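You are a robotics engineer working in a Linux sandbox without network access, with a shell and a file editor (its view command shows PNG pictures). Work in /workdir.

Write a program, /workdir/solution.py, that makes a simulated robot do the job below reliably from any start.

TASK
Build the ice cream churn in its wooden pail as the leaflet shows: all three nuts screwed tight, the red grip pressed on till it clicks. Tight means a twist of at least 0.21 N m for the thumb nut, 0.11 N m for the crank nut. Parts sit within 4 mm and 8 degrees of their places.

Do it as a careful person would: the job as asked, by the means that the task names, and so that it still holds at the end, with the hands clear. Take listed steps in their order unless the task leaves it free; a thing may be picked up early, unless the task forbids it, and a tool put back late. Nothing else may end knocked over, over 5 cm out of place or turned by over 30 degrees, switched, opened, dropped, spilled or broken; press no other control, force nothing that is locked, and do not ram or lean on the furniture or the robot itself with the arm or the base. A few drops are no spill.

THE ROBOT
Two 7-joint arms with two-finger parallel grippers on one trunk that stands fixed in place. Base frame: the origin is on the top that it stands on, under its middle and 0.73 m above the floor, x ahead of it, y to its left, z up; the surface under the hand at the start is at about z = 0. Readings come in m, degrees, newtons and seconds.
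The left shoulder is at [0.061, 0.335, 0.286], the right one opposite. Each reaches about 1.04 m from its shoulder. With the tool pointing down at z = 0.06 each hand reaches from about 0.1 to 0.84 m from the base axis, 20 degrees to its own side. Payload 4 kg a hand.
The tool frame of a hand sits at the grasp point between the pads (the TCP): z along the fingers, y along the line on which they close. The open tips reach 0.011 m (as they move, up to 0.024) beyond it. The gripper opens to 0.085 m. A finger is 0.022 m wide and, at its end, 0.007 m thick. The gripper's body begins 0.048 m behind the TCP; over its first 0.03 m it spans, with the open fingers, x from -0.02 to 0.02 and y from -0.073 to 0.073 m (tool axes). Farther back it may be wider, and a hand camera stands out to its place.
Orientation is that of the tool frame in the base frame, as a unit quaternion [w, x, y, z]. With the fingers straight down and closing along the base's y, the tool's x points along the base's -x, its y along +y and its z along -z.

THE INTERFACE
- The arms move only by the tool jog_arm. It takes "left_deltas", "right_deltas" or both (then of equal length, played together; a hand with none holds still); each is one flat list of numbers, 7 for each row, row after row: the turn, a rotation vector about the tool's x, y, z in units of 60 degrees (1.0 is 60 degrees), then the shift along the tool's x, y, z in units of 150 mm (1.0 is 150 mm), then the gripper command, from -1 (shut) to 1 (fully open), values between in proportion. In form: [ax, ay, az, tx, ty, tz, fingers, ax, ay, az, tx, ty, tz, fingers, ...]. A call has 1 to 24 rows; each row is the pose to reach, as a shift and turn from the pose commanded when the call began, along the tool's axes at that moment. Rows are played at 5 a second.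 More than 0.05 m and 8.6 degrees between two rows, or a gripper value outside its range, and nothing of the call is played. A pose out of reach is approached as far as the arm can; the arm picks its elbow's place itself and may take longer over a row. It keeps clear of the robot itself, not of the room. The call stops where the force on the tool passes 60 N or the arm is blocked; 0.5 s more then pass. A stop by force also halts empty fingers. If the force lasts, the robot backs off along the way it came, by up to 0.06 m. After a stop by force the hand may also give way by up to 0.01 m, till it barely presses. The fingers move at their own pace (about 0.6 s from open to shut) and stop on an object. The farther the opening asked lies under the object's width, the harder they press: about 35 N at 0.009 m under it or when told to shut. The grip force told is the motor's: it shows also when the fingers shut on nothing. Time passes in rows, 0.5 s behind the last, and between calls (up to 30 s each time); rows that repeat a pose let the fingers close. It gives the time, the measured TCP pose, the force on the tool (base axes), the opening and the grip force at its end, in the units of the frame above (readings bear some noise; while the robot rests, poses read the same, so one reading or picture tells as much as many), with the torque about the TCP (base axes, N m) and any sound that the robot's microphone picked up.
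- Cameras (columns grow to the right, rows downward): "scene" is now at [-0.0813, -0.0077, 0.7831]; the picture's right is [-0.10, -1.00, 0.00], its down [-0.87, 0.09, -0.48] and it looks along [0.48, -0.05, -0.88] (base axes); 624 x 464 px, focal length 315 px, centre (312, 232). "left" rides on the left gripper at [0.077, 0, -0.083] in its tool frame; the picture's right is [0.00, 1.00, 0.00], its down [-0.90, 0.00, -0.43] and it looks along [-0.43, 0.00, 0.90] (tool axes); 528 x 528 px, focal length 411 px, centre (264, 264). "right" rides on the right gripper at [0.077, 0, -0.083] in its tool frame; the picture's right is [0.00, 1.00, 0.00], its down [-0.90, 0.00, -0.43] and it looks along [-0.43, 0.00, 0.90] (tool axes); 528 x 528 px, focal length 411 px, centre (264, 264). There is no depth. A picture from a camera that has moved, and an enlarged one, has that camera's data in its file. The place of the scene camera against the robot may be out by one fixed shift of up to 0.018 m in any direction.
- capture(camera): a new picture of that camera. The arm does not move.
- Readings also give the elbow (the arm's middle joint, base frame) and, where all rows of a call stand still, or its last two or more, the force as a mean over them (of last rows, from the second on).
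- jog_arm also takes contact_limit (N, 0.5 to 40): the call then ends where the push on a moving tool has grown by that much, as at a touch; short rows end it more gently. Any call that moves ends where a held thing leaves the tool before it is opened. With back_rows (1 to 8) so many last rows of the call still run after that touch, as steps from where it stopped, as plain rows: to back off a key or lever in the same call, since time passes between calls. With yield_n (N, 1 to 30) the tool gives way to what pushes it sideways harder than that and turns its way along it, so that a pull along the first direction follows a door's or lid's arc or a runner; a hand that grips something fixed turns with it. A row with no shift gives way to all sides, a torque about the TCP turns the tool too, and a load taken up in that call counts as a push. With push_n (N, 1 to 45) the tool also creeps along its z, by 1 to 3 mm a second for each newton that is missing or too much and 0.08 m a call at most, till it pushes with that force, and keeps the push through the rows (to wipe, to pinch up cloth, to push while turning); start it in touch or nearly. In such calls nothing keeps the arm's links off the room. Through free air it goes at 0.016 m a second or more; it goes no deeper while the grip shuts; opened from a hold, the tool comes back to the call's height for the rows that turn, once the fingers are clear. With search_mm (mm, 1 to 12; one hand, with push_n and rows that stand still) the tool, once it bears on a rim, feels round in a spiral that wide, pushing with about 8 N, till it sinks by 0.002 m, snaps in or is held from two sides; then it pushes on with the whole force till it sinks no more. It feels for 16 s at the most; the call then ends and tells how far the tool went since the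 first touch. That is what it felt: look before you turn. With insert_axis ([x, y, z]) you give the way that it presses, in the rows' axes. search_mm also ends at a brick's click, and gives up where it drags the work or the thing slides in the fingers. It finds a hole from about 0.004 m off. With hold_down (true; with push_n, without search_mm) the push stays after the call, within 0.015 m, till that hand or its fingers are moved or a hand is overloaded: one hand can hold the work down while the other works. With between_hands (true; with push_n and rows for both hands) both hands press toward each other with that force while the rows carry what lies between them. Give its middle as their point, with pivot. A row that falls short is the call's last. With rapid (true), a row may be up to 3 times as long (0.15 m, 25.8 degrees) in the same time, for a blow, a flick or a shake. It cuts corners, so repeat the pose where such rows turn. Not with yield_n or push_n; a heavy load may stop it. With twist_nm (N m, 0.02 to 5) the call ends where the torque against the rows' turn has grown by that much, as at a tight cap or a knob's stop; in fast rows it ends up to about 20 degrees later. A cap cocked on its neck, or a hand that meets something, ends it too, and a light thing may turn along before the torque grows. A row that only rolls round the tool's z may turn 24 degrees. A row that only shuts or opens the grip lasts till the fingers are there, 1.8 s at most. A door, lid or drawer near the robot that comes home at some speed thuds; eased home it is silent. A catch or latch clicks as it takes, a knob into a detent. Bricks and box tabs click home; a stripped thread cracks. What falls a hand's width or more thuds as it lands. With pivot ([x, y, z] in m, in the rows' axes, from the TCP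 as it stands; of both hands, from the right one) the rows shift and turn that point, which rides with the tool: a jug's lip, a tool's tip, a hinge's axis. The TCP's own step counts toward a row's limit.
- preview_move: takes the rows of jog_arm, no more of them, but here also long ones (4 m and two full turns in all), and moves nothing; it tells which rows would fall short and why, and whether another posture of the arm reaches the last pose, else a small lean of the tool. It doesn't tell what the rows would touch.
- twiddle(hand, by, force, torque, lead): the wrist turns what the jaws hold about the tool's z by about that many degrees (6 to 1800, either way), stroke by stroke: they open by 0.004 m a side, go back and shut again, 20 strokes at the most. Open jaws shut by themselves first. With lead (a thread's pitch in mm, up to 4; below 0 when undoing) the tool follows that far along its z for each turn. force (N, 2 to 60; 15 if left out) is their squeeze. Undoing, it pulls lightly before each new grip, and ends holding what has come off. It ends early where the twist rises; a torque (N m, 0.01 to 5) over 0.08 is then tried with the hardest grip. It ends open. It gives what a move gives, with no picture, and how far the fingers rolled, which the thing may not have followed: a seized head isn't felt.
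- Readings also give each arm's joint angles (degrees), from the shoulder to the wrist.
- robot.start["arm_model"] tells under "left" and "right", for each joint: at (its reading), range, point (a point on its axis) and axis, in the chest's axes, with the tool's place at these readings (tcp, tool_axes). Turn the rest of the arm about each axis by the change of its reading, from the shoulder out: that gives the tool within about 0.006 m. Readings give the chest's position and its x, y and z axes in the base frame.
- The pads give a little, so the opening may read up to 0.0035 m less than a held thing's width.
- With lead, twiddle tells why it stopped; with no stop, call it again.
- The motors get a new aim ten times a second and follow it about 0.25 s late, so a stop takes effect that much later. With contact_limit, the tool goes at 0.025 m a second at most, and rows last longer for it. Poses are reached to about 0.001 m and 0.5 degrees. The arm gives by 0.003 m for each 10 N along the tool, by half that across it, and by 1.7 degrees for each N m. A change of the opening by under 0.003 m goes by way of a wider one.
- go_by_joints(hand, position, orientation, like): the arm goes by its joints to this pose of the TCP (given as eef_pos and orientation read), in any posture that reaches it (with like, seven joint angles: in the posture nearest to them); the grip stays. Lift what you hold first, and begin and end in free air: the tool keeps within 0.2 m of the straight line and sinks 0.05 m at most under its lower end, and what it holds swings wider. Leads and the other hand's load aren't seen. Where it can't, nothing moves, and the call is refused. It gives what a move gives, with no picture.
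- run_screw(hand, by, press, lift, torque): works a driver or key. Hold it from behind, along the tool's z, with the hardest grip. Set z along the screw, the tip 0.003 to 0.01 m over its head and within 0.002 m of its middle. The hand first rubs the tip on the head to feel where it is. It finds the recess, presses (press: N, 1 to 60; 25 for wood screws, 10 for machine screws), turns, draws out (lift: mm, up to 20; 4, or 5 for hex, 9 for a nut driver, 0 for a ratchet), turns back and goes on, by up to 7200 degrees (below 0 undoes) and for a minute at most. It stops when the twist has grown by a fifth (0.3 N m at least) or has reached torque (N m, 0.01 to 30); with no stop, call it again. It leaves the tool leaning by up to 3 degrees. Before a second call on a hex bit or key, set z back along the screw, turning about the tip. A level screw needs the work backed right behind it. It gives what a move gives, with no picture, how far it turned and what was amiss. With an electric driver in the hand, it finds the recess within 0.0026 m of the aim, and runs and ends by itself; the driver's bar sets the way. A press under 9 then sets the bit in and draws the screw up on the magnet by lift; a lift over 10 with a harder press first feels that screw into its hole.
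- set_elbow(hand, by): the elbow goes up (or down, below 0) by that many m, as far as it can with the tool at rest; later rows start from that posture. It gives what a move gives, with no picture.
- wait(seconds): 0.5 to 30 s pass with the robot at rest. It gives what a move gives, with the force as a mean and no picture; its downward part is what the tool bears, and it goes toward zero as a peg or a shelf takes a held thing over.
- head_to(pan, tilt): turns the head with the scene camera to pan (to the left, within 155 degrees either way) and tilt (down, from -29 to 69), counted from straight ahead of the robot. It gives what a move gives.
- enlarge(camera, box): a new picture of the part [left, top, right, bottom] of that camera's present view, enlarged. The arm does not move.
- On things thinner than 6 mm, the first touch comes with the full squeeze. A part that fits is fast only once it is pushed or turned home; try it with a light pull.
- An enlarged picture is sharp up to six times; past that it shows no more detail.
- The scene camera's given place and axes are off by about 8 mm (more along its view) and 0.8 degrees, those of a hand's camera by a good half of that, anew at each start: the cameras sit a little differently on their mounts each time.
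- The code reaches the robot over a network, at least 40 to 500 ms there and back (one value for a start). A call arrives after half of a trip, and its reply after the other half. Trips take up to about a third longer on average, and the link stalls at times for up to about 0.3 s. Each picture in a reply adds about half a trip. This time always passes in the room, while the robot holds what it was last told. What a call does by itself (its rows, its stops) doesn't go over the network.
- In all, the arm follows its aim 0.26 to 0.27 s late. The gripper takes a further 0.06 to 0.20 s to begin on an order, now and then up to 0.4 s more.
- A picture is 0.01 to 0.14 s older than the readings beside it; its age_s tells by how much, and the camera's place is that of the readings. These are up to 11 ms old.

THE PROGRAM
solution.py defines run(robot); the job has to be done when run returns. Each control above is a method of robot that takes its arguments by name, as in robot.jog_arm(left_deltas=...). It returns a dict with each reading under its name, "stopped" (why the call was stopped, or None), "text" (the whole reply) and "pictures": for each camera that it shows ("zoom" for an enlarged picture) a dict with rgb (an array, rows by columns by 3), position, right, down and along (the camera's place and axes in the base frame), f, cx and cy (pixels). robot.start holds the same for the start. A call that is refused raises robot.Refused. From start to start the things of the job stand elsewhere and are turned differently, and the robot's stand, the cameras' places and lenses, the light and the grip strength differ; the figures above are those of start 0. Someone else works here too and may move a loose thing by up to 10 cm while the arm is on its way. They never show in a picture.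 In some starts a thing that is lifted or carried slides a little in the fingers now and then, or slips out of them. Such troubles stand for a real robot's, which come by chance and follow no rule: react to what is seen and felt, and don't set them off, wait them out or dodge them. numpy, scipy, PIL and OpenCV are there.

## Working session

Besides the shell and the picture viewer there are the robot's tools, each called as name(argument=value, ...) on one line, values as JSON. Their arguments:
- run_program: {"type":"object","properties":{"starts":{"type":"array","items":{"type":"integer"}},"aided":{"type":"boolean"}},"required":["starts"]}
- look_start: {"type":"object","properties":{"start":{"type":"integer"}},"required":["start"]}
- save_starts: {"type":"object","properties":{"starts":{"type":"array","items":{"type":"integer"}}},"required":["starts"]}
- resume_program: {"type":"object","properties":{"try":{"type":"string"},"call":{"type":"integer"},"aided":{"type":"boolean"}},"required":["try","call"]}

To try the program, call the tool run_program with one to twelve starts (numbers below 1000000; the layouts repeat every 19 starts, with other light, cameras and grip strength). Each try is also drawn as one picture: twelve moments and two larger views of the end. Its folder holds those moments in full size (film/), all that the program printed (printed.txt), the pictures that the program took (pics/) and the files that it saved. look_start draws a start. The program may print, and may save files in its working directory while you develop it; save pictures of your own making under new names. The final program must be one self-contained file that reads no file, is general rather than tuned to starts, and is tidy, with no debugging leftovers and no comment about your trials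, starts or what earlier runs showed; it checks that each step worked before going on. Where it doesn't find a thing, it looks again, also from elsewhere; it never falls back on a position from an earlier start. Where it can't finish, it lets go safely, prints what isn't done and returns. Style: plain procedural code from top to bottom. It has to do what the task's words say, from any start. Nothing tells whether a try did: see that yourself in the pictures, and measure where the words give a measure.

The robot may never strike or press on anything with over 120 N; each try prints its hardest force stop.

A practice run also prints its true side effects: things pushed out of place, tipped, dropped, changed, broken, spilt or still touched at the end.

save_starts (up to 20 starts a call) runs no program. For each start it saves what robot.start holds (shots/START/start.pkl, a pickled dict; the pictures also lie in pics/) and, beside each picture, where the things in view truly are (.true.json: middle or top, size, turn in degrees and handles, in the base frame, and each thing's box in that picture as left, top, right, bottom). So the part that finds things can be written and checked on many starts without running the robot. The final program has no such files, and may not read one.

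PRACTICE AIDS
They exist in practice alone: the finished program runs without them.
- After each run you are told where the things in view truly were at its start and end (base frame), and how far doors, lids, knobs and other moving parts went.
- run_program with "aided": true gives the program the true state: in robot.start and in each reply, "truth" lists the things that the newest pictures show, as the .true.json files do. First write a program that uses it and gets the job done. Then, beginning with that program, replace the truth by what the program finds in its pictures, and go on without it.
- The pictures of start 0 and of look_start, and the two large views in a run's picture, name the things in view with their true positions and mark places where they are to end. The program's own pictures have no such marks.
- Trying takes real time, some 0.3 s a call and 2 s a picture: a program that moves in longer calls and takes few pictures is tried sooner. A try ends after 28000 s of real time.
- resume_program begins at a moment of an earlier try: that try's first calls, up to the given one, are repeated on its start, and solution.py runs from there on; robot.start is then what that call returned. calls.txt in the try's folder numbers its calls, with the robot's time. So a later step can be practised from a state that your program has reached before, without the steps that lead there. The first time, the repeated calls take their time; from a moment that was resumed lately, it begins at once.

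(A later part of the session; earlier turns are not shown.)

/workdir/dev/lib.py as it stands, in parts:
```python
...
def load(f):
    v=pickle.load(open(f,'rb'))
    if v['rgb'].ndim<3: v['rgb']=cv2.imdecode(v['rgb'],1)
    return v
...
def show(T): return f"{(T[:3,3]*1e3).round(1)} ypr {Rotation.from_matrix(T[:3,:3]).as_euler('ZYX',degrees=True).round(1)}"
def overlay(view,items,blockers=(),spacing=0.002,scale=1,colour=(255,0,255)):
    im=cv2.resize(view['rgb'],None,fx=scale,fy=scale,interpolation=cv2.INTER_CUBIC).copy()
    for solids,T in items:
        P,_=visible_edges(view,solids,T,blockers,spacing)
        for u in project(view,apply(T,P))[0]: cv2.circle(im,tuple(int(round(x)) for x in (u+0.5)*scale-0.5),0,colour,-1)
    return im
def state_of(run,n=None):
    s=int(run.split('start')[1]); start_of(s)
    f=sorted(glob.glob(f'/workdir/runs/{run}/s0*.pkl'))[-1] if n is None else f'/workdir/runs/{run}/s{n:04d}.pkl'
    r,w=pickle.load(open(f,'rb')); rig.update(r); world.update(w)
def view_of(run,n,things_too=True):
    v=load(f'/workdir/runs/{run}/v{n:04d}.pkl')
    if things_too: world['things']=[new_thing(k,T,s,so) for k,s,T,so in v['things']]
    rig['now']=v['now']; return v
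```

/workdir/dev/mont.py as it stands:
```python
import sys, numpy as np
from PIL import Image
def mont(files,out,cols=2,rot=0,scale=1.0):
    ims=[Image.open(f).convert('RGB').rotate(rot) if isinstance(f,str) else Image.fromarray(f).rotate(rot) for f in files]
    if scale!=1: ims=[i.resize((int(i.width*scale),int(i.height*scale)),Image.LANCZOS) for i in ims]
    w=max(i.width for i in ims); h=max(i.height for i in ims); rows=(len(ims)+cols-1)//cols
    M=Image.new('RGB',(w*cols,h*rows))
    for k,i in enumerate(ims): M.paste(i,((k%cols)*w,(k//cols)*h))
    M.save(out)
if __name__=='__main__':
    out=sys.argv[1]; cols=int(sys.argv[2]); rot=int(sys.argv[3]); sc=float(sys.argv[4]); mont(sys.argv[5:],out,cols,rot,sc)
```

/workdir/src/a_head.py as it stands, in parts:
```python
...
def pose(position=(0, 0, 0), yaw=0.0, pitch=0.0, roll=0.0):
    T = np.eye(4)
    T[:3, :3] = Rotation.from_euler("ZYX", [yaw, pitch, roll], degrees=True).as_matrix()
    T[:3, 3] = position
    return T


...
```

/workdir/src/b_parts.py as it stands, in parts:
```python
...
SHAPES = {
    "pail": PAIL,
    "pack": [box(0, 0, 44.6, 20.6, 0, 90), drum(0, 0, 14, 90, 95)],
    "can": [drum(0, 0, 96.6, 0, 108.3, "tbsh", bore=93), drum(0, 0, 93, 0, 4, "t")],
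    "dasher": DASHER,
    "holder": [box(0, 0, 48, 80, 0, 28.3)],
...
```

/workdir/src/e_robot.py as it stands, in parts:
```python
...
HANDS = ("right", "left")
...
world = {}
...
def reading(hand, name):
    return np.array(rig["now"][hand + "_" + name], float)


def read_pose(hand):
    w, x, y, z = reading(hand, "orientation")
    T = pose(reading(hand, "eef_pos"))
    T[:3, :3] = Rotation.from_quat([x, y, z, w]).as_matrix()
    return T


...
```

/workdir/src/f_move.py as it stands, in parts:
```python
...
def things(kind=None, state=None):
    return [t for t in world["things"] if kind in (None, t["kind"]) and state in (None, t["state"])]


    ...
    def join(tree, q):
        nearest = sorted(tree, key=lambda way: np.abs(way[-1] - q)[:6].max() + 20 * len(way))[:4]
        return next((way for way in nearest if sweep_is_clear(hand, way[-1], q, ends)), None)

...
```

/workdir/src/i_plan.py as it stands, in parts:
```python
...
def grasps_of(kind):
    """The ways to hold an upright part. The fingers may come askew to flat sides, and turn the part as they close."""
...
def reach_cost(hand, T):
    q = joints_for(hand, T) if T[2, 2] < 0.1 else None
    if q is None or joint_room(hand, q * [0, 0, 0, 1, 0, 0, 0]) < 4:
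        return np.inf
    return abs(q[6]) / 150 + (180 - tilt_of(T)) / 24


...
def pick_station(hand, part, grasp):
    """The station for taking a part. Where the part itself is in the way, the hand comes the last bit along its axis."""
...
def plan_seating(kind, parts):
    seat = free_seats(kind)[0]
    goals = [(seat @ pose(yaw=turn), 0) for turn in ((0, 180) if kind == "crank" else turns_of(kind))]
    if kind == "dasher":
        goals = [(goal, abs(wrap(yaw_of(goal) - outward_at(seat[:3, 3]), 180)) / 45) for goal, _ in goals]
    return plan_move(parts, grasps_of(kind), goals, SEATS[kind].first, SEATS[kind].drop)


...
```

```bash
cd /workdir && dev/lg 036_start91 '^.185 ' 150 | head -10; echo ...; dev/lg 036_start91 '^.312 ' 150 | head -10; echo; dev/lg 036_start84 '^.386 ' 220 | head -10;  dev/lg 036_start84 '^.407 .*PLAN' 250 | head -10; grep -h "closed gap" runs/036_start{78,94,79,84,86,88,91,92,93}/log.txt | awk '{print $7}' | sort -n | awk '{a[int($1/4)*4]++} END{for(k in a) print k, a[k]}' | sort -n
```

```text
[185 468s] seated v 185 [-0.2 0.6 -1.8] [ 0.2 -0. 0. ] 0.93
[185 468s] refit dasher v 185 [0.1 0.41] 0.2 sup 0.92 seen 0.83
[185 468s] STATE seat
[185 468s] PLAN slat right 4.9 at [258.8 68.8 8. ] [14.6 0. 0. ] grasp [ -2.5 0. 104.2] ypr [180. -0. 0.] to [ 303.9 -249.2 20. ] ypr [14. 0. 0.] (29,
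[189 476s] refit holder v 189 [-0.08 0. ] 0.2 sup 1.0 seen 0.95
[189 476s] refit slat v 189 [-0.12 0.3 ] -0.4 sup 0.85 seen 0.79
[189 476s] refit slat v 189 [-0.31 0.04] -0.6 sup 0.94 seen 0.8
[190 482s] lower 112 ends [ 0.3 -0.2 -0.4] F [0.9 0.5 0. ] False
[191 482s] refit slat v 191 [ 0.67 -0.24] 0.2 sup 0.97 seen 0.79
[192 484s] closed gap 4.8 force 27.1 [ 0.4 0.4 -0.2] [-0.4 -0.4 0.1]
...
[312 746s] seated v 312 [-0. -0.3 0.5] [ 0.4 -0.3 -0.1] 1.0
[312 746s] refit bridge v 312 [ 0.33 -0.32] 0.4 sup 1.0 seen 0.9
[312 746s] STATE seat
[312 746s] PLAN thumb nut right 1.0 at [462.5 111.5 0. ] [-0. 0. 0.] grasp [ 0. 0. 28.6] ypr [-120. 0. 0.] to [ 270.5 -358.2 172.3] ypr [-61.3 0. 0. ]
[315 753s] refit thumb nut v 315 [ 0.41 -0.3 ] 0.0 sup 0.98 seen 1.0
[315 753s] refit bush v 315 [-0.03 -0.53] 0.0 sup 0.95 seen 1.0
[316 759s] lower 121 ends [ 0.4 -0.3 -0.1] F [0.7 0.3 0.8] False
[317 759s] refit thumb nut v 317 [0.13 0.2 ] 0.0 sup 1.0 seen 1.0
[318 760s] closed gap 29.8 force 29.9 [ 0.1 0.1 -0.9] [-0.2 0.1 -0. ]
[319 763s] < jog_arm {} stopped in row 7: the held thing left the tool; the commanded pose is now the measured one

[386 1000s] seated v 386 [-0.2 -0.1 0. ] [-0. 0.1 -0.1] 1.0
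[386 1000s] refit thumb nut v 386 [0.03 0.14] 0.0 sup 1.0 seen 1.0
[386 1000s] STATE seat
[386 1000s] PLAN bush right 3.3 at [145.2 -49.5 0. ] [-0. 0. 0.] grasp [ 5.9 1.6 36.5] ypr [-165. -15. 0.] to [ 341.4 -408.3 152.5] ypr [-30.3 0. 0. ] (54, 80, 0, 0, 0.3) (38, 70, 2, 0, 1.5)
[389 1024s] refit bush v 389 [-0.61 0.17] 0.0 sup 0.98 seen 1.0
[390 1029s] lower 80 ends [-0.7 -0.4 0.4] F [-0.3 0.2 -0.4] False
[391 1029s] refit bush v 391 [ 0.11 -0.21] 0.0 sup 1.0 seen 1.0
[392 1031s] closed gap 29.5 force 40.0 [ 0.4 0.9 -0.6] [-0.2 -0.2 -0.1]
[393 1033s] TROUBLE the bush is not properly between the fingers
[393 1033s] STATE trouble
[407 1066s] PLAN bush right 9.7 at [148.6 -58.8 8.1] [103. -65.2 -0. ] grasp [14.3 -0. 22.8] ypr [-0. 60. 0.] to [ 464.1 -729.2 0. ] ypr [90. 0. 0.] (42, 80, 0, 0, 2.8) (26, 66, 0, 0, 1.1)
[410 1085s] refit bush v 410 [-0.15 0.25] -1.2 sup 0.97 seen 1.0
[411 1091s] lower 80 ends [-0.4 -0. -0.2] F [0.2 0.1 0.2] False
[412 1091s] refit bush v 412 [-0.26 0.46] 1.1 sup 1.0 seen 1.0
[413 1092s] closed gap 29.8 force 39.7 [-0. -0.2 0.5] [-1.4 0.1 -0.3]
[413 1092s] TROUBLE the bush is not properly between the fingers
[413 1092s] STATE trouble
[415 1094s] in hand v 415 [-0.2 -0. 0.1] [-0. 0. 0.] 1.0
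[417 1102s] < jog_arm {'contact_limit': 4} stopped in row 21: TOUCH
[417 1102s] lower 39 ends [-0.5 0.3 3.7] F [0.6 0.4 0.9] True
16 8
20 50
24 9
28 30
36 19
40 47
44 8
```

```bash
cd /workdir && dev/lg 036_start86 '^.204 .*PLAN' 260 | grep -v refit | head -14;  dev/lg 036_start86 '^.307 .*PLAN' 260 | grep -v 'refit [^t]' | head -50; sed -n 212,220p runs/036_start86/calls.txt; sed -n 308,322p runs/036_start86/calls.txt
```

```text
[204 624s] PLAN slat right 5.2 at [369.5 289.3 8. ] [21.6 0. 0. ] grasp [ -2.5 0. 104.2] ypr [180. -0. 0.] to [293.5 -31.5 20. ] ypr [51.4 0. 0. ] (29, 80, 0, 0, 2.2) (10, 202, 8, 0, 2.7)
[209 650s] lower 80 ends [0.2 0.6 0.5] F [-0.2 0.9 0.4] False
[211 652s] closed gap 4.7 force 27.0 [-0.4 0.5 -0.2] [ 1.1 -0.2 -0. ]
[212 654s] < jog_arm {} stopped in row 5: the held thing left the tool; the commanded pose is now the measured one
[212 654s] TROUBLE the slat is not properly between the fingers
[212 654s] STATE trouble
[217 663s] TROUBLE go_by_joints was refused: it found no way there; nothing moved
[217 663s] STATE trouble
[224 677s] hint slat 0.26 [ 261.5 -146.1 79.8] [-155.8 -18. 1.1]
[233 697s] hint slat 0.57 [372.1 277.6 91.6] [ -14.8 5.7 -169.9]
[241 725s] close slat v 237 0.99 [369.7 289.8 8. ] [21.6 0. 0. ]
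[241 725s] FOUND slat loose [369.7 289.8 8. ] [21.6 0. 0. ]
[241 725s] STATE seat
[241 725s] PLAN slat right 5.3 at [369.7 289.8 8. ] [21.6 0. 0. ] grasp [ -2.5 0. 104.2] ypr [180. -0. 0.] to [293.8 -31.3 20. ] ypr [51.4 0. 0. ] (29, 80, 0, 0, 2.3) (10, 202, 8, 0, 2.7)
[307 961s] PLAN thumb nut right 0.3 at [301.1 306.7 0. ] [0. 0. 0.] grasp [ 0. 0. 28.6] ypr [-150. -0. 0.] to [271.2 44.7 172.3] ypr [31. 0. 0.] (54, 80, 0, 0, 0.0) (38, 50, 0, 0, 0.0)
[312 1001s] refit thumb nut v 312 [-0.38 -0.36] 0.0 sup 0.99 seen 1.0
[313 1007s] lower 80 ends [ 0.9 -0.5 -0.3] F [-0.7 0.3 0. ] False
[314 1007s] refit thumb nut v 314 [0.55 1.07] 0.0 sup 0.22 seen 1.0
[315 1009s] TROUBLE the thumb nut is not where it was
[315 1009s] STATE trouble
[318 1015s] TROUBLE go_by_joints was refused: it found no way there; nothing moved
[318 1015s] STATE trouble
[319 1017s] TROUBLE the right hand has no place to look from
[319 1017s] STATE trouble
[320 1021s] TROUBLE the right hand has no place to look from
[320 1021s] STATE trouble
[327 1036s] hint thumb nut 0.16 [121.9 -54.8 18.2] [ 70. 0. 180.]
[336 1058s] hint thumb nut 0.31 [ 521.4 -161.2 155.5] [ 70.7 -58.4 -73.9]
[346 1097s] leg right [-10. -2. -0. 100. -7. 69. 28.] [ -1. -3. 9. 100. -7. 69. 28.]
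[351 1106s] hint thumb nut 0.97 [273.3 398. 0. ] [0. 0. 0.]
[358 1135s] mount left [10.87 2.89 1.75] [-0.143 -0.033 -0.043] 1190 0.00026
[358 1135s] mount change left [-0.45 1.08 -2.09] [-0.029 0.099 0.016] 3 0.97
[364 1154s] close thumb nut v 360 0.65 [273.6 396.2 0. ] [0. 0. 0.]
[375 1184s] leg right [ 25. -3. -0. 102. -34. 77. 88.] [ 15. -2. -10. 102. -35. 78. 89.]
[380 1193s] hint thumb nut 0.98 [273.2 397.9 0. ] [0. 0. 0.]
[387 1218s] close thumb nut v 383 0.7 [274.2 398.7 1.4] [172.4 1.4 -1.6]
[387 1218s] FOUND thumb nut loose [274.2 398.7 1.4] [42.5 -2.1 -0. ]
[387 1218s] STATE seat
[387 1218s] TROUBLE the thumb nut cannot be reached
[387 1218s] STATE trouble
[388 1250s] END
212 654.3 s jog_arm
213 655.4 s jog_arm
214 657.2 s go_by_joints
215 659.4 s go_by_joints
216 661.2 s go_by_joints
217 663.2 s go_by_joints
218 665.5 s jog_arm
219 670.0 s go_by_joints
220 670.4 s capture
308 993.8 s go_by_joints
309 995.4 s jog_arm
310 998.3 s go_by_joints
311 1001.3 s go_by_joints
312 1001.7 s capture
313 1007.3 s jog_arm
314 1007.7 s enlarge
315 1009.3 s jog_arm
316 1011.1 s go_by_joints
317 1013.2 s go_by_joints
318 1015.3 s go_by_joints
319 1017.2 s jog_arm
320 1021.0 s jog_arm
321 1024.5 s jog_arm
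322 1028.5 s go_by_joints
```

View /workdir/runs/036_start86/film.png

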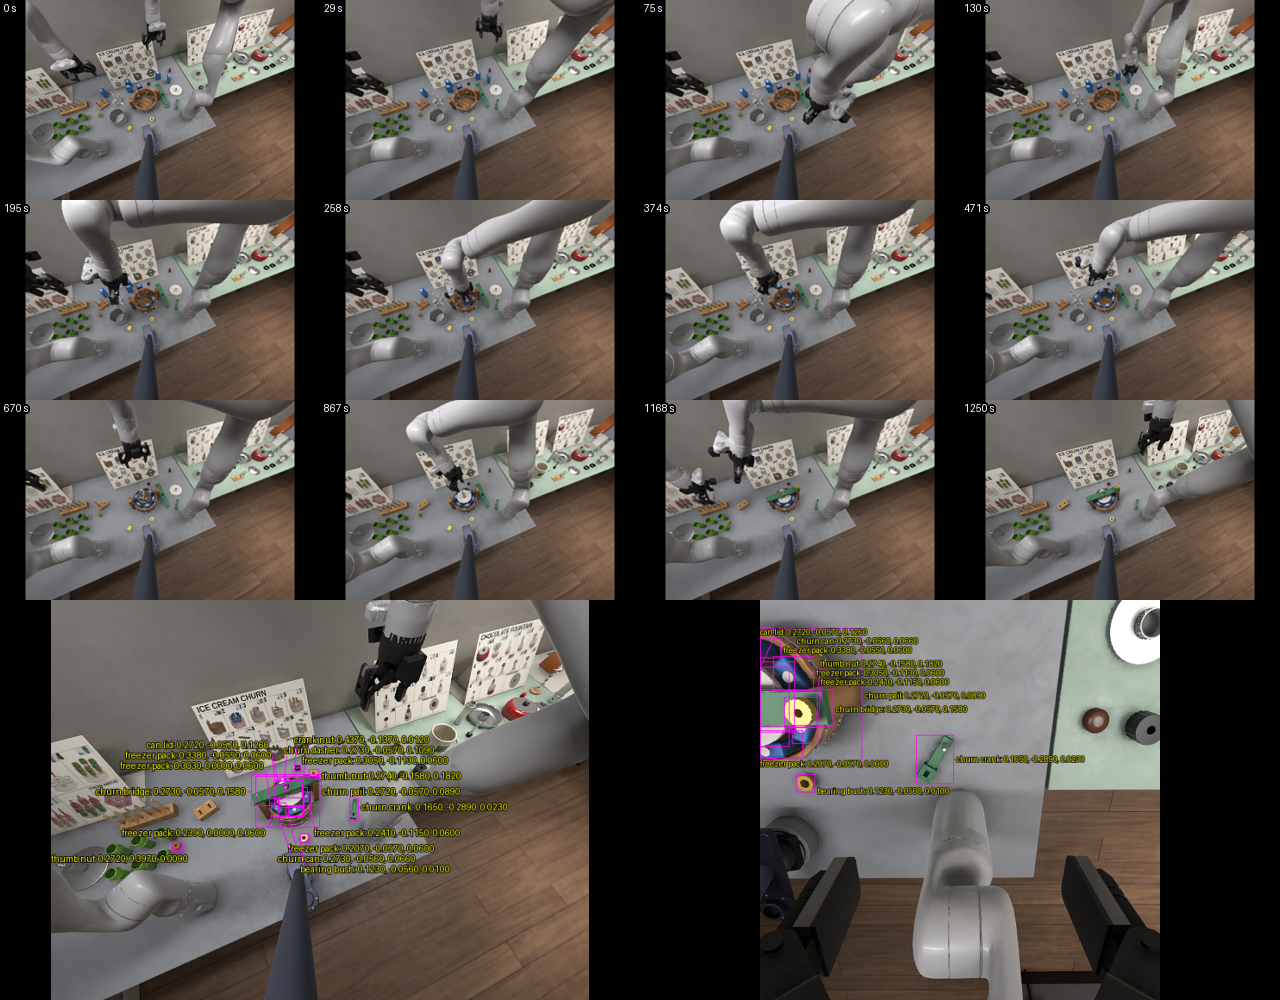

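```bash
cd /workdir && cat > /tmp/t.py <<'E'
exec(open('/workdir/dev/lib.py').read())
state_of('036_start86',387)
for t in world['things']:
    if t['state']!='placed': print(t['kind'],t['state'],show(t['T']))
for h in HANDS: print(h,show(read_pose(h)),reading(h,'joint angles'))
nut=things('thumb nut','loose')[0]
for h in HANDS:
    gs=[g for g in grasps_of('thumb nut') if reach_cost(h,nut['T']@g.approach)<np.inf]
    print(h,len(gs),sum(bool(pick_station(h,nut,g)) for g in gs[:300]))
print(plan_seating('thumb nut',[nut]) is None)
v=[load(f'/workdir/runs/036_start86/v{n:04d}.pkl') for n in (360,362,364,383,385,387) if os.path.exists(f'/workdir/runs/036_start86/v{n:04d}.pkl')]
print([x['camera'] for x in v])
mont([overlay(x,[(SHAPES['thumb nut'],nut['T'])],(),0.001) for x in v],'/workdir/view/a.png',3,0,0.7)
E
rm -f view/a.png; python3 /tmp/t.py
```

```text
holder fixed [377.  271.4   0. ] ypr [20.9  0.   0. ]
rack fixed [426.9 482.1   0. ] ypr [89.6  0.   0. ]
mould fixed [231. 411.   0.] ypr [0. 0. 0.]
mould fixed [316. 411.   0.] ypr [0. 0. 0.]
mould fixed [230.8 490.4   0. ] ypr [0. 0. 0.]
mould fixed [315.7 490.3   0. ] ypr [0. 0. 0.]
bush loose [123.7 -54.8   0. ] ypr [-0.  0.  0.]
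crank loose [ 140.4 -271.7    0. ] ypr [-33.2   0.    0. ]
grip loose [ 502.2 -372.5    0. ] ypr [0. 0. 0.]
crank nut loose [ 437.8 -136.3    0. ] ypr [0. 0. 0.]
leaflet fixed [495.  -45.9   0. ] ypr [ 0. 30.  0.]
wall fixed [495.  -45.9   0. ] ypr [0. 0. 0.]
right [ 250.  -330.5  439.8] ypr [  0.2  -0.1 180. ] [  0.7 -16.5   0.8  95.5   0.2 100.9   0.3]
left [336.4 535.2 292. ] ypr [ 125.7   -2.3 -179.9] [-31.8   6.4   3.3 102.7   2.   71.1 -91.3]Traceback (most recent call last):
  File "/tmp/t.py", line 6, in <module>
    nut=things('thumb nut','loose')[0]
        ~~~~~~~~~~~~~~~~~~~~~~~~~~~^^^
IndexError: list index out of range
```

View /workdir/view/a.png

```text
The path /workdir/view/a.png does not exist. Please provide a valid path.
```

```bash
cd /workdir && dev/lg 036_start94 '^.159 .*PLAN' 200 | grep -v 'refit [^d]' | head -48; echo; dev/lg 036_start88 '^.32[0-9] ' 200 | head -32
```

```text
[159 438s] PLAN dasher right 1.7 at [ 464.9 -325.9 0. ] [90. 0. 0.] grasp [ 0. -0. 159.3] ypr [105. -0. 0.] to [ 229.3 -492.2 16. ] ypr [-37.4 0. 0. ] (38, 120, 0, 0, 0.0) (22, 182, 0, 0, 1.0)
[162 443s] refit dasher v 162 [-0.03 0.3 ] 0.0 sup 0.91 seen 1.0
[163 450s] lower 120 ends [-0.2 -0.5 -0.1] F [0.7 0.5 0.7] False
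[164 450s] refit dasher v 164 [-0.09 -0.06] -0.1 sup 0.95 seen 1.0
[165 452s] closed gap 14.1 force 21.2 [0.6 0.3 0.1] [-0.1 -0.1 0.1]
[169 462s] in hand v 169 [ 0. -0. -0.3] [-0. 0. 0.] 0.96
[171 465s] in hand v 171 [-0.1 0. 0. ] [-0. 0. 0.] 0.99
[172 468s] < jog_arm {'contact_limit': 6} stopped in row 5: TOUCH
[172 468s] lower 116 ends [ 0.9 -1.6 105.4] F [0.5 0.3 0.2] True
[172 468s] short 103.4
[174 469s] in hand v 174 [ 0.5 -0. 0.8] [-0. 0. -0.] 0.67
[175 472s] < jog_arm {'contact_limit': 6} stopped in row 5: TOUCH
[175 472s] lower 116 ends [ -0.2 0.7 104.6] F [ 0.2 -0.1 0.5] True
[175 472s] short 102.6
[177 473s] in hand v 177 [-0.1 -0. 0.6] [ 0. 2.9 -0. ] 0.73
[177 473s] SLID
[178 476s] < jog_arm {'contact_limit': 6} stopped in row 5: TOUCH
[178 476s] lower 116 ends [ -0.3 -0.4 105.5] F [ 0.4 -1. -0.9] True
[179 497s] < jog_arm {'push_n': 6, 'search_mm': 3, 'insert_axis': [0.052140987239065816, -0.0012511830833242877, 0.9986389497664442]} the right tool went since the first touch: [-0.0004, -0.001, -0.07
[179 497s] short 23.4
[181 499s] in hand v 181 [ 0.3 -0. -1.7] [0. 0. 0.] 0.7
[181 499s] SLID
[182 502s] < jog_arm {'contact_limit': 6} stopped in row 6: TOUCH
[182 502s] lower 116 ends [ 0.8 -0. 102.4] F [-0.7 -0.6 -0.5] True
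[183 520s] < jog_arm {'push_n': 6, 'search_mm': 3, 'insert_axis': [0.05186976842030749, 0.004707104137807804, 0.998642764102689]} the right tool went since the first touch: [0.0002, -0.001, -0.002]
[183 520s] short 98.3
[184 522s] TROUBLE the dasher does not go in
[184 522s] STATE trouble
[187 529s] in hand v 187 [-0.2 0. 0.1] [-0. 0. -0.] 0.54
[189 537s] < jog_arm {'contact_limit': 4} stopped in row 20: TOUCH
[189 537s] lower 39 ends [-0.2 -0.9 4.5] F [ 0.4 -0.5 1. ] True
[191 540s] FOUND dasher loose [ 464.8 -325.6 0. ] [90. 0. 0.]
[192 540s] refit dasher v 192 [-2.75 -0.21] 1.6 sup 0.65 seen 1.0
[199 554s] STATE seat
[199 554s] PLAN dasher right 1.7 at [ 462. -325.8 0. ] [91.5 0. 0. ] grasp [ 0. -0. 159.3] ypr [105. -0. 0.] to [ 228.5 -492.7 16. ] ypr [-37.6 0. 0. ] (38, 120, 0, 0, 0.0) (22, 182, 0, 0, 1.0)
[202 564s] refit dasher v 202 [-1.27 -1.09] 1.1 sup 0.68 seen 1.0
[203 570s] lower 120 ends [-1.1 -0.6 0.3] F [ 0. -0.6 -0.5] False
[204 570s] refit dasher v 204 [-0.03 0.45] -0.3 sup 0.8 seen 1.0
[205 573s] closed gap 13.9 force 20.3 [ 1.1 -0.6 0.1] [0.2 0. 0.1]
[209 582s] in hand v 209 [-0.1 0. -0. ] [-0. 0. 0.] 0.73
[211 585s] in hand v 211 [-0.1 0. -0.1] [-0. 0. -0.] 0.77
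[212 588s] < jog_arm {'contact_limit': 6} stopped in row 5: TOUCH
[212 588s] lower 116 ends [ 0.7 -1. 105.7] F [0.1 0.3 0.1] True
[212 588s] short 103.7
[214 589s] in hand v 214 [ 0.5 -0. -3.6] [ 0. 0. -0.] 0.73
[214 589s] SLID
[215 592s] < jog_arm {'contact_limit': 6} stopped in row 6: TOUCH
[215 592s] lower 116 ends [ 0.7 -0.6 99.2] F [-0.2 -1.6 1.3] True

[320 848s] < jog_arm {'yield_n': 2, 'twist_nm': 0.27} stopped in row 6: the torque grew by the amount asked; the commanded pose is now the measured one
[320 848s] stroke 0 0.27 p [330.1 -98.9 196.6] [329.6 -98.4 196.6] turned 18 True F [ 0.2 -1.2 2.4] Mz -0.19 q [-34. 71.]
[324 853s] < jog_arm {'yield_n': 2, 'twist_nm': 0.27} stopped in row 2: the torque grew by the amount asked; the commanded pose is now the measured one
[324 853s] stroke 0 0.27 p [329.6 -98.5 196.6] [329.5 -98.4 196.6] turned 2 True F [-0.4 0.2 0.5] Mz -0.2 q [-37. 85.]
[329 859s] refit pail v 329 [-0.03 -0.16] -0.0 sup 0.82 seen 0.42
[330 859s] seated v 330 [-0.3 0.1 0.4] [0. 0.1 0. ] 1.0
[330 859s] refit thumb nut v 330 [-0.06 0.05] 0.0 sup 1.0 seen 1.0
[330 859s] STATE screw
[333 864s] refit pail v 333 [-0.13 -0.17] -0.3 sup 0.92 seen 0.15
[334 864s] refit thumb nut v 334 [-1.56 -0.05] 0.0 sup 0.44 seen 1.0
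[334 864s] TROUBLE the thumb nut is not to be seen in its place
[334 864s] STATE trouble
[342 880s] refit pail v 337 [0.13 0.42] 0.4 sup 0.94 seen 0.42
[342 880s] refit crank v 337 [0.84 0.44] -0.3 sup 0.93 seen 1.0
[342 880s] refit grip v 339 [ 0.29 -0.12] 0.0 sup 0.78 seen 0.67
[342 880s] STATE screw
[344 886s] leg right [ 6. -2. -0. 118. 0. 63. 100.] [ 19. -2. 13. 119. 1. 64. 99.]
[345 886s] refit pail v 345 [-0.4 -0.34] -0.3 sup 0.9 seen 0.17
[346 886s] refit thumb nut v 346 [-1.63 0.03] 0.0 sup 0.45 seen 1.0
[346 886s] TROUBLE the thumb nut is not to be seen in its place
[346 886s] STATE trouble
[348 891s] leg right [ 16. -3. -0. 102. -11. 81. 93.] [ 24. -3. 8. 102. -10. 82. 92.]
[353 900s] refit pail v 349 [0.43 0.32] 0.1 sup 0.96 seen 0.38
[353 900s] refit crank v 349 [ 0.13 -0.25] 0.6 sup 0.9 seen 0.6
[353 900s] refit grip v 349 [-1.12 0.34] 0.0 sup 0.83 seen 1.0
[353 900s] STATE screw
[356 905s] refit pail v 356 [ 0.01 -0.18] -0.0 sup 0.88 seen 0.17
[357 905s] refit thumb nut v 357 [2.91 0.45] 0.0 sup 1.0 seen 1.0
[358 912s] lower 60 ends [-0.5 -0.3 0.4] F [-0.1 0.2 0.1] False
[360 920s] stroke 0 0.1 p [ 329.7 -301.4 197.4] [ 329.9 -300. 196.9] turned 200 False F [ 0.4 0.3 -0.2] Mz -0.02 q [ 10. -99.]
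[364 935s] stroke 0 0.1 p [ 329.4 -301.1 197.2] [ 329.8 -300.7 196.3] turned 200 False F [ 0.8 -0.3 0.4] Mz 0.0 q [ 8. -100.]
[368 950s] stroke 0 0.1 p [ 329.4 -300.8 196.6] [ 329.8 -301.2 195.9] turned 200 False F [-0.2 0.2 -0.3] Mz 0.02 q [ 7. -99.]
```

```bash
cd /workdir && dev/lg 036_start94 '^.44[0-9] ' 170 | head -42
```

```text
[441 1235s] stroke 0 0.1 p [ 328.7 -479.6 196.4] [ 329.8 -477.8 195.7] turned 200 False F [-0.5 0.2 0.3] Mz 0.07 q [ 24. -94.]
[445 1251s] stroke 0 0.1 p [ 329. -479.6 197.1] [ 329.8 -478.4 196.3] turned 200 False F [ 0.9 -1. -0.7] Mz 0.01 q [ 25. -94.]
[449 1267s] stroke 0 0.1 p [ 329. -479.5 196.7] [ 329.9 -478.1 196. ] turned 200 False F [-0.1 -0.3 0.7] Mz 0.03 q [ 25. -94.]
[453 1283s] stroke 0 0.1 p [ 328.5 -479.8 196.7] [ 330. -477.5 196.1] turned 200 False F [1.2 0.4 0.3] Mz -0.05 q [ 26. -94.]
[457 1299s] stroke 0 0.1 p [ 329. -479.3 196.4] [ 329.6 -478.2 195.8] turned 200 False F [-0.4 -0.5 0.4] Mz -0.01 q [ 26. -94.]
[461 1315s] stroke 0 0.1 p [ 328.9 -479.8 197. ] [ 329.8 -477.8 196.4] turned 200 False F [-0.2 0. 1.3] Mz -0.02 q [ 26. -94.]
[465 1331s] stroke 0 0.1 p [ 328.9 -480. 196.6] [ 330.2 -477.6 196.5] turned 200 False F [ 0.2 -0.7 -0.3] Mz 0.04 q [ 26. -94.]
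[469 1347s] stroke 0 0.1 p [ 329.1 -479.5 196.7] [ 330. -478.2 196.1] turned 200 False F [-1. -0.1 0. ] Mz -0.03 q [ 26. -94.]
[473 1362s] stroke 0 0.1 p [ 328.9 -479.7 196.9] [ 329.9 -478.1 196.3] turned 200 False F [ 0.9 -1. 0.4] Mz 0.0 q [ 26. -94.]
[477 1378s] stroke 0 0.1 p [ 328.8 -479.5 196.8] [ 329.9 -478. 196.1] turned 200 False F [0.7 0.9 0.1] Mz -0.04 q [ 26. -94.]
[481 1393s] < jog_arm {'yield_n': 2, 'twist_nm': 0.1} stopped in row 9: the torque grew by the amount asked; the commanded pose is now the measured one
[481 1393s] stroke 0 0.1 p [ 328.9 -479.9 196.8] [ 329.6 -477.3 196.2] turned 169 True F [ 0. 0. -0.6] Mz -0.04 q [ 22. -65.]
[485 1404s] < jog_arm {'yield_n': 2, 'twist_nm': 0.27} stopped in row 7: the torque grew by the amount asked; the commanded pose is now the measured one
[485 1404s] stroke 0 0.27 p [ 329.1 -479.4 197. ] [ 328.9 -479.3 197. ] turned 22 True F [-0.1 -0.7 -0.4] Mz 0.02 q [ 4. 78.]
[489 1414s] stroke 0 0.27 p [ 329. -479.6 196.9] [ 328.6 -478.6 196.6] turned 72 False F [-0.1 0.3 -0.2] Mz 0.1 q [10. 30.]
[493 1424s] < jog_arm {'yield_n': 2, 'twist_nm': 0.27} stopped in row 8: the torque grew by the amount asked; the commanded pose is now the measured one
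[493 1424s] stroke 0 0.27 p [ 329. -479.2 196.9] [ 328.8 -479.1 196.9] turned 24 True F [ 0.8 -0.3 -0.4] Mz -0.03 q [ 4. 76.]
[497 1431s] < jog_arm {'yield_n': 2, 'twist_nm': 0.27} stopped in row 8: the torque grew by the amount asked; the commanded pose is now the measured one
[497 1431s] stroke 0 0.27 p [ 329.1 -479.4 196.7] [ 329.7 -478.2 196.5] turned 24 True F [0.2 0. 0.1] Mz -0.01 q [ 4. 76.]
[501 1439s] < jog_arm {'yield_n': 2, 'twist_nm': 0.27} stopped in row 8: the torque grew by the amount asked; the commanded pose is now the measured one
[501 1439s] stroke 0 0.27 p [ 329.8 -478.2 196.4] [ 330.2 -477.8 196.4] turned 24 True F [ 0.5 -1. 0.4] Mz 0.03 q [ 4. 76.]
[505 1447s] < jog_arm {'yield_n': 2, 'twist_nm': 0.27} stopped in row 9: the torque grew by the amount asked; the commanded pose is now the measured one
[505 1447s] stroke 0 0.27 p [ 330.1 -477.6 196.3] [ 330.7 -477.6 196.7] turned 27 True F [ 0.1 -1.2 0.3] Mz -0.01 q [ 5. 73.]
[509 1458s] stroke 0 0.27 p [ 330.5 -477.3 196.8] [ 331. -478.3 196.9] turned 72 False F [-0.7 -1.8 0.6] Mz 0.09 q [10. 30.]
[513 1471s] stroke 0 0.27 p [ 330.3 -478.4 197.1] [ 330.4 -478.8 197.4] turned 72 False F [ 1.3 -2.3 0. ] Mz 0.1 q [10. 30.]
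[518 1478s] refit pail v 518 [0.89 0.43] -0.4 sup 0.88 seen 0.35
[519 1478s] seated v 519 [-0.1 0.1 -0.2] [-0. 0.1 -0.1] 1.0
[519 1478s] refit thumb nut v 519 [0.2 0.11] 0.0 sup 1.0 seen 1.0
[519 1478s] TROUBLE the thumb nut does not tighten
[519 1478s] STATE trouble
[526 1492s] refit pail v 522 [-0.2 -0.24] 0.0 sup 0.97 seen 0.47
[526 1492s] refit crank v 522 [-0.1 -0.13] -0.1 sup 0.97 seen 1.0
[526 1492s] refit grip v 524 [0.28 0.07] 0.0 sup 0.85 seen 1.0
[526 1492s] STATE screw
[529 1497s] refit pail v 529 [0.15 0.06] -0.1 sup 0.9 seen 0.34
[530 1497s] refit thumb nut v 530 [0.01 0.01] 0.0 sup 1.0 seen 1.0
[531 1504s] lower 60 ends [-0.4 -0.9 -1. ] F [ 0.5 0.3 -0.1] False
[533 1508s] < jog_arm {'yield_n': 2, 'twist_nm': 0.1} stopped in row 1: the torque grew by the amount asked; the commanded pose is now the measured one
[533 1508s] stroke 0 0.1 p [ 329.7 -480.9 196.2] [ 329.8 -480.7 196.1] turned 0 True F [-1. 1.4 0.1] Mz -0.03 q [ 1. 100.]
[537 1515s] < jog_arm {'yield_n': 2, 'twist_nm': 0.27} stopped in row 9: the torque grew by the amount asked; the commanded pose is now the measured one
[537 1515s] stroke 0 0.27 p [ 329.7 -480.8 196.3] [ 328.6 -480.6 196.2] turned 27 True F [-0.1 0.8 0.3] Mz 0.04 q [ 4. 75.]
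[541 1523s] < jog_arm {'yield_n': 2, 'twist_nm': 0.27} stopped in row 9: the torque grew by the amount asked; the commanded pose is now the measured one
```

```bash
cd /workdir && dev/lg 036_start94 '^.14[0-9] .*PLAN' 200 | head -34 | grep -E 'can|pail|hand|SLID'; dev/lg 036_start94 '^.169 ' 120 | head -16 | grep refit; dev/lg 036_start94 '^.245 .*PLAN' 150 | head -22| tail -14; cat > /tmp/t.py <<'E'
exec(open('/workdir/dev/lib.py').read())
state_of('036_start94',159); ims=[]
for n in (171,174,211):
    v=view_of('036_start94',n)
    tr=v['truth']; tr=tr['things'] if isinstance(tr,dict) else tr
    print([(t['name'],t['centre'],t.get('tilt'),t['yaw'],t['foot_top_z']) for t in tr if t['name'] in('churn can','churn dasher','churn pail')])
    it=[t for t in world['things'] if t['kind'] in('can','dasher')]; print([(t['kind'],show(t['T'])) for t in it+things('pail')])
    ims.append(overlay(v,[(t['solids'],t['T']) for t in it],(),0.002,1.2))
mont(ims,'/workdir/view/a.png',3,0,1)
E
rm -f view/a.png; python3 /tmp/t.py
```

```text
[141 394s] PLAN can right 4.9 at [ 187.4 -292.9 0. ] [-0.2 0. 0. ] grasp [ 12.1 47.4 114.9] ypr [180. -30. 0.] to [ 229.1 -492.2 12. ] ypr [-7.4 0. 0. ] (28, 80, 0, 0, 0.6) (9, 186, 1, 0, 1.6)
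[144 403s] refit can v 144 [0.02 0.29] 0.0 sup 0.97 seen 0.9
[146 409s] refit can v 146 [-0.71 0.45] 0.0 sup 0.91 seen 0.56
[150 416s] in hand v 150 [-0. -0. -3.4] [-0. 0. 0.] 0.53
[150 416s] SLID
[150 416s] refit pail v 150 [-0.2 -0.21] 0.0 sup 0.9 seen 0.21
[152 419s] in hand v 152 [0.1 0. 0.1] [-0. 0. -0.] 0.59
[155 427s] in hand v 155 [-0.7 0.1 -1.1] [0. 2.7 0. ] 0.66
[155 427s] SLID
[159 438s] refit can v 159 [0.47 0.19] 0.0 sup 0.96 seen 0.45
[169 462s] in hand v 169 [ 0. -0. -0.3] [-0. 0. 0.] 0.96
[169 462s] refit pail v 169 [ 0.02 -0.17] -0.2 sup 0.91 seen 0.66
[171 465s] in hand v 171 [-0.1 0. 0. ] [-0. 0. 0.] 0.99
[171 465s] refit can v 171 [-0.03 -0.31] 0.0 sup 0.87 seen 0.58
[169 462s] refit pail v 169 [ 0.02 -0.17] -0.2 sup 0.91 seen 0.66
[171 465s] refit can v 171 [-0.03 -0.31] 0.0 sup 0.87 seen 0.58
[174 469s] refit can v 174 [ 0.09 -0.27] 0.0 sup 0.75 seen 0.59
[177 473s] refit can v 177 [-0.14 0.03] 0.0 sup 0.78 seen 0.52
[255 739s] in hand v 255 [0.1 0. 2. ] [0. 0. 0.] 0.95
[255 739s] refit pail v 255 [0.11 0. ] 0.1 sup 0.93 seen 0.72
[257 742s] in hand v 257 [ 0.2 -0. 1.7] [-0. 0. -0.] 0.97
[257 742s] refit can v 257 [-0.47 0.16] 0.0 sup 0.78 seen 0.68
[258 748s] < jog_arm {'contact_limit': 6} stopped in row 22: TOUCH
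[258 748s] lower 116 ends [-0.1 -0.4 2.5] F [-1. 1.1 0.3] True
[258 748s] short 0.5
[261 753s] seated v 261 [ 0.6 0.3 -1.4] [ 0. 0. -0.] 0.96
[261 753s] refit dasher v 261 [-0.34 0.21] 0.0 sup 0.96 seen 0.81
[261 753s] STATE seat
[261 753s] PLAN slat right 4.4 at [ 543.6 -236.6 8. ] [-1.2 0. 0. ] grasp [ -2.5 0. 104.2] ypr [180. -0. 0.] to [ 246.8 -517.1 20. ] ypr [-52.5 0. 0. 
[264 760s] refit holder v 264 [-0.37 0.17] -0.0 sup 0.98 seen 0.94
[264 760s] refit slat v 264 [-0.37 0.9 ] 4.6 sup 0.74 seen 0.81
[264 760s] refit slat v 264 [ 0.05 -0.06] -3.9 sup 0.97 seen 0.8
[('churn pail', [0.229, -0.492, 0.089], 0, -173.0, [0.0, 0.178]), ('churn can', [0.23, -0.491, 0.066], 0, 7.0, [0.012, 0.12]), ('churn dasher', [0.229, -0.491, 0.223], 0, 143.0, [0.13, 0.316])]
[('can', '[ 229.4 -492.4   12. ] ypr [-7.6  0.   0. ]'), ('dasher', '[ 229.  -492.1  129.5] ypr [-37.7   0.   -0.2]'), ('pail', '[ 228.9 -492.6    0. ] ypr [-172.6    0.     0. ]')]
[('churn pail', [0.229, -0.492, 0.089], 0, -173.0, [0.0, 0.178]), ('churn can', [0.229, -0.492, 0.066], 0, 7.0, [0.012, 0.12]), ('churn dasher', [0.227, -0.493, 0.222], 3, 144.0, [0.127, 0.318])]
[('can', '[ 229.3 -492.7   12. ] ypr [-7.6  0.   0. ]'), ('dasher', '[ 227.9 -491.7  128.9] ypr [-37.7   0.1  -0.1]'), ('pail', '[ 228.9 -492.6    0. ] ypr [-172.6    0.     0. ]')]
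[('churn pail', [0.229, -0.492, 0.089], 0, -173.0, [0.0, 0.178]), ('churn can', [0.229, -0.491, 0.066], 0, 6.0, [0.012, 0.12]), ('churn dasher', [0.231, -0.49, 0.224], 0, 144.0, [0.13, 0.317])]
[('can', '[ 228.5 -492.7   12. ] ypr [-7.6  0.   0. ]'), ('dasher', '[ 229.2 -493.8  130.7] ypr [-37.6  -0.2  -0.2]'), ('pail', '[ 229.  -492.7    0. ] ypr [-172.6    0.     0. ]')]
```

View /workdir/view/a.png

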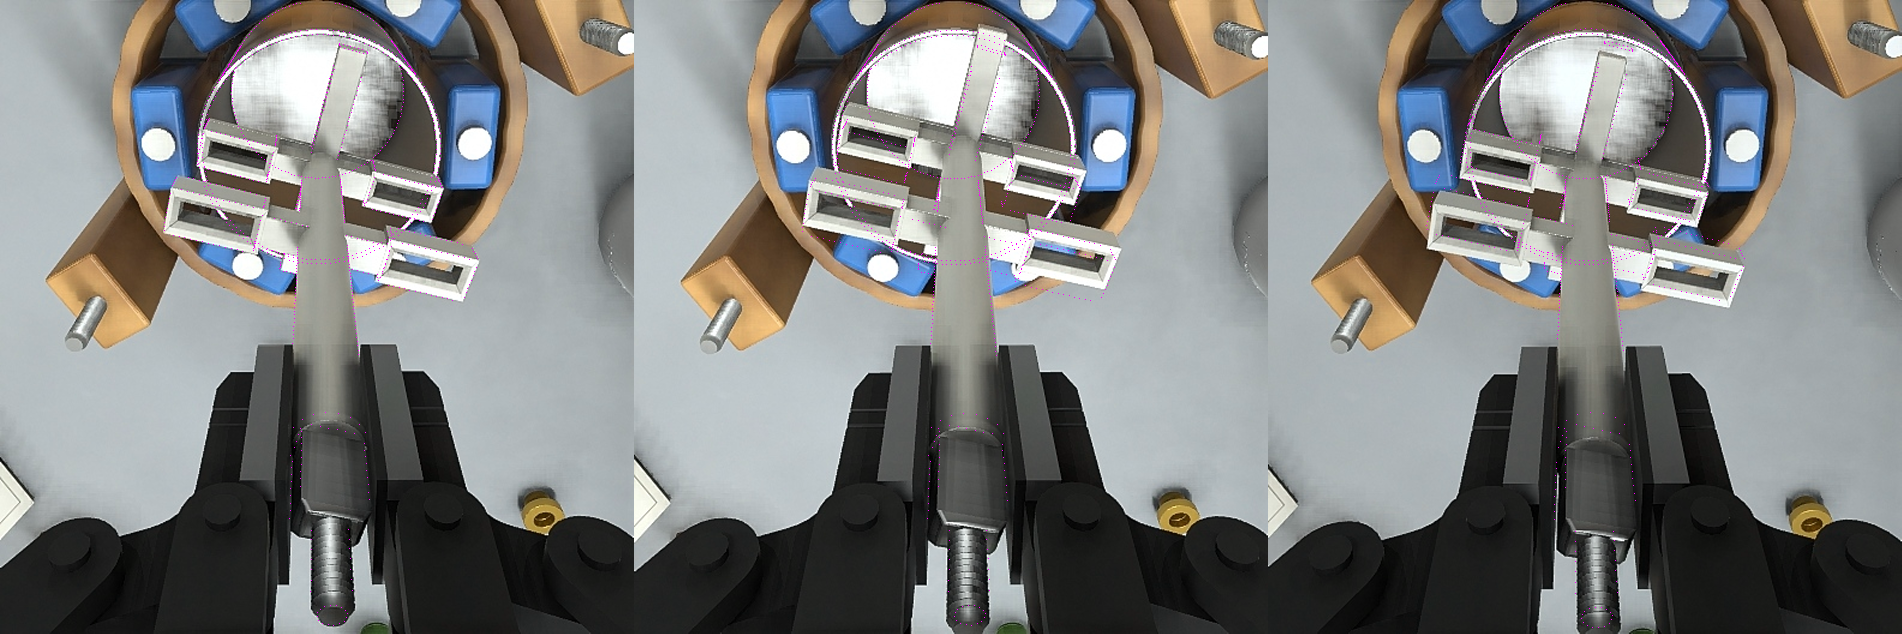

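```bash
cd /workdir && cat > dev/ins.py <<'E'
import glob,re,sys,collections
st=collections.defaultdict(list)
for f in sorted(sum((glob.glob(f'/workdir/runs/{p}*/log.txt') for p in sys.argv[1:]),[])):
    kind=None; cur=None
    for l in open(f):
        m=re.search(r'PLAN (.*?) (right|left)',l)
        if m: kind=m[1]; cur=[]; st[kind].append((f.split('/')[-2],l.split()[0][1:],cur))
        m=re.search(r'  short (\S+)',l)
        if m and cur is not None: cur.append(float(m[1]))
for k,v in st.items():
    v=[x for x in v if x[2]]; print(k,len(v),[(r[-2:],n,c) for r,n,c in v if len(c)>1])
E
python3 dev/ins.py 033 034 035 036; for f in runs/03[3-6]*/log.txt; do grep -h "closed gap" $f | awk '{s+=$7;n++} END{if(n) printf "%.0f ", s/n}'; done; echo; grep -h "TROUBLE" runs/03[56]*/log.txt | cut -d' ' -f4- | sort | uniq -c | sort -rn | cut -c1-120
```

```text
pack 113 [('59', '110', [30.4, 29.5, 1.3]), ('62', '57', [11.8, 11.3, -0.3])]
can 18 [('59', '131', [9.9, 9.9, -5.1]), ('94', '141', [9.7, -1.2])]
dasher 20 [('56', '139', [103.2, -0.2]), ('94', '159', [103.4, 102.6, 23.4, 98.3]), ('94', '199', [103.7, 97.2, 95.0, 91.4])]
slat 35 [('71', '155', [100.4, 100.1, 69.8, 98.6]), ('71', '233', [65.0, 64.7, 64.3, -3.2]), ('79', '196', [56.1, -0.3]), ('91', '262', [56.1, 0.4])]
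lid 16 [('92', '200', [8.0, -0.3])]
bridge 16 []
thumb nut 29 [('57', '319', [6.2, 0.5]), ('68', '362', [5.5, -0.4]), ('88', '228', [5.4, 5.6, -0.3]), ('91', '355', [4.6, 3.2, 0.5])]
bush 11 []
crank 12 [('20', '791', [15.9, 15.8, 16.0, 15.4])]
crank nut 10 []
grip 10 [('88', '570', [30.1, 29.1, -3.1]), ('91', '688', [32.3, 31.0, -2.9]), ('92', '568', [10.1, 31.5, -3.0])]
pail 0 []
39 38 43 21 23 26 25 38 21 13 34 20 42 42 39 22 29 22 20 39 28 43 29 41 42 20 
      6 the thumb nut is not properly between the fingers
      6 the slat is not properly between the fingers
      5 the pack is not properly between the fingers
      5 the hand met something over the thumb nut
      5 the bush is not properly between the fingers
      4 go_by_joints was refused: it found no way there; nothing moved
      3 the slat is not where it was
      3 the lid is not properly between the fingers
      2 the thumb nut is not where it was
      2 the thumb nut is not to be seen in its place
      2 the thumb nut does not tighten
      2 the slat cannot be reached
      2 the right hand has no place to look from
      2 the right arm was stopped on its way: stopped (right hand): the held thing left the tool; the commanded pose is 
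      2 the dasher does not go in
      2 the bridge is not where it was
      1 the thumb nut cannot be reached
      1 the slat does not go in
      1 the pack is not where it was
      1 the lid has slipped out
      1 the dasher is not where it was
```

```bash
cd /workdir && cat > dev/slips.py <<'E'
import glob,re,sys
for f in sorted(sum((glob.glob(f'/workdir/runs/{p}*/log.txt') for p in sys.argv[1:]),[])):
    kind=None; t0=None; pend=None
    for l in open(f):
        m=re.match(r'\[(\d+) (\d+)s\]',l)
        if not m: continue
        n,t=int(m[1]),int(m[2])
        m=re.search(r'PLAN (.*?) (right|left) \S+ at \[(.*?)\]',l)
        if m: kind=m[1]; at=m[3]; t0=None
        if 'closed gap' in l: t0=(n,t)
        if 'TROUBLE' in l and t0 and re.search('properly|left the tool|slipped',l) and n>t0[0]:
            pend=f"{f.split('/')[-2][-2:]} {kind} +{n-t0[0]} calls +{t-t0[1]}s from {' '.join(str(round(float(x))) for x in at.split())}"; t0=None
        m=re.search(r'FOUND .*? (loose|placed) (.*)',l)
        if m and pend: print(pend,'->',m[1],re.sub(r'\s+',' ',m[2])); pend=None
    if pend: print(pend,'-> ?')
E
python3 dev/slips.py 030 033 034 035 036
```

```text
20 can +4 calls +5s from 280 133 0 -> ?
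42 pack +3 calls +8s from 425 -140 0 -> ?
52 slat +2 calls +5s from 455 320 8 -> ?
20 can +1 calls +2s from 280 133 0 -> loose [253.1 145.9 0. ] ypr [0. 0. 0.]
42 pack +1 calls +2s from 361 -129 0 -> loose [ 361.9 -127.4 0. ] ypr [4.2 0. 0. ]
52 pack +1 calls +3s from 346 154 0 -> loose [345.8 154.4 0. ] ypr [82.3 0. 0. ]
52 bush +2 calls +5s from 336 384 0 -> loose [408.7 287.6 20.3] ypr [ 20. 2.2 -179.3]
56 slat +2 calls +4s from 544 -195 8 -> loose [ 493. -439.6 2.1] ypr [152. 0. 90.]
57 lid +5 calls +13s from 422 -709 0 -> loose [ 564.3 -493.5 0. ] ypr [0. 0. 0.]
61 pack +1 calls +2s from 424 -141 0 -> loose [ 422.6 -145.1 -0. ] ypr [126.1 0. 0. ]
61 pack +2 calls +3s from 423 -145 0 -> loose [ 422.3 -145.7 0. ] ypr [120. 0. 0.]
61 thumb nut +1 calls +3s from 312 145 0 -> loose [283.3 164.5 14.6] ypr [146.2 -87.8 0. ]
61 thumb nut +1 calls +2s from 283 164 15 -> loose [264.3 175.1 18.2] ypr [-170. -0. -180.]
61 thumb nut +1 calls +2s from 264 175 18 -> ?
79 pack +1 calls +2s from 152 -23 0 -> loose [129.8 5.9 10.3] ypr [167.8 0. 90. ]
84 bush +1 calls +2s from 145 -50 0 -> loose [148.6 -58.8 8.1] ypr [103. -65.2 -0. ]
86 pack +2 calls +5s from 461 -236 0 -> loose [217.1 -58.2 23.5] ypr [-83.1 -1.1 8.4]
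86 slat +1 calls +2s from 370 289 8 -> loose [369.7 289.8 8. ] ypr [21.6 0. 0. ]
91 pack +1 calls +3s from 403 -244 0 -> loose [ 401.6 -243.1 0. ] ypr [115.1 0. 0. ]
91 slat +1 calls +2s from 259 69 8 -> loose [258.8 68.1 8. ] ypr [15.3 0. 0. ]
91 slat +1 calls +2s from 259 68 8 -> loose [259.3 68.1 8. ] ypr [14. 0. 0.]
91 thumb nut +1 calls +3s from 462 112 0 -> loose [459.1 111.7 0. ] ypr [0. 0. 0.]
91 thumb nut +1 calls +3s from 459 112 0 -> loose [462.5 109.5 0. ] ypr [0. 0. 0.]
91 thumb nut +1 calls +2s from 114 100 0 -> loose [118.8 95.8 0. ] ypr [0. 0. 0.]
92 thumb nut +3 calls +7s from 174 220 0 -> loose [315.6 67.7 0. ] ypr [0. 0. 0.]
```

```bash
cd /workdir && cat > /tmp/t.py <<'E'
exec(open('/workdir/dev/lib.py').read())
state_of('036_start86',387)
T=pose((0.2732,0.3979,0))
v=[load(f'/workdir/runs/036_start86/v{n:04d}.pkl') for n in (360,362,364,383,385,387) if os.path.exists(f'/workdir/runs/036_start86/v{n:04d}.pkl')]
print([x['camera'] for x in v])
mont([overlay(x,[(SHAPES['thumb nut'],T)]+[(t['solids'],t['T']) for t in things('mould')],(),0.001) for x in v],'/workdir/view/a.png',5,0,0.7)
E
rm -f view/a.png; python3 /tmp/t.py
```

```text
['left', 'left', 'left', 'left', 'left', 'left']
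```

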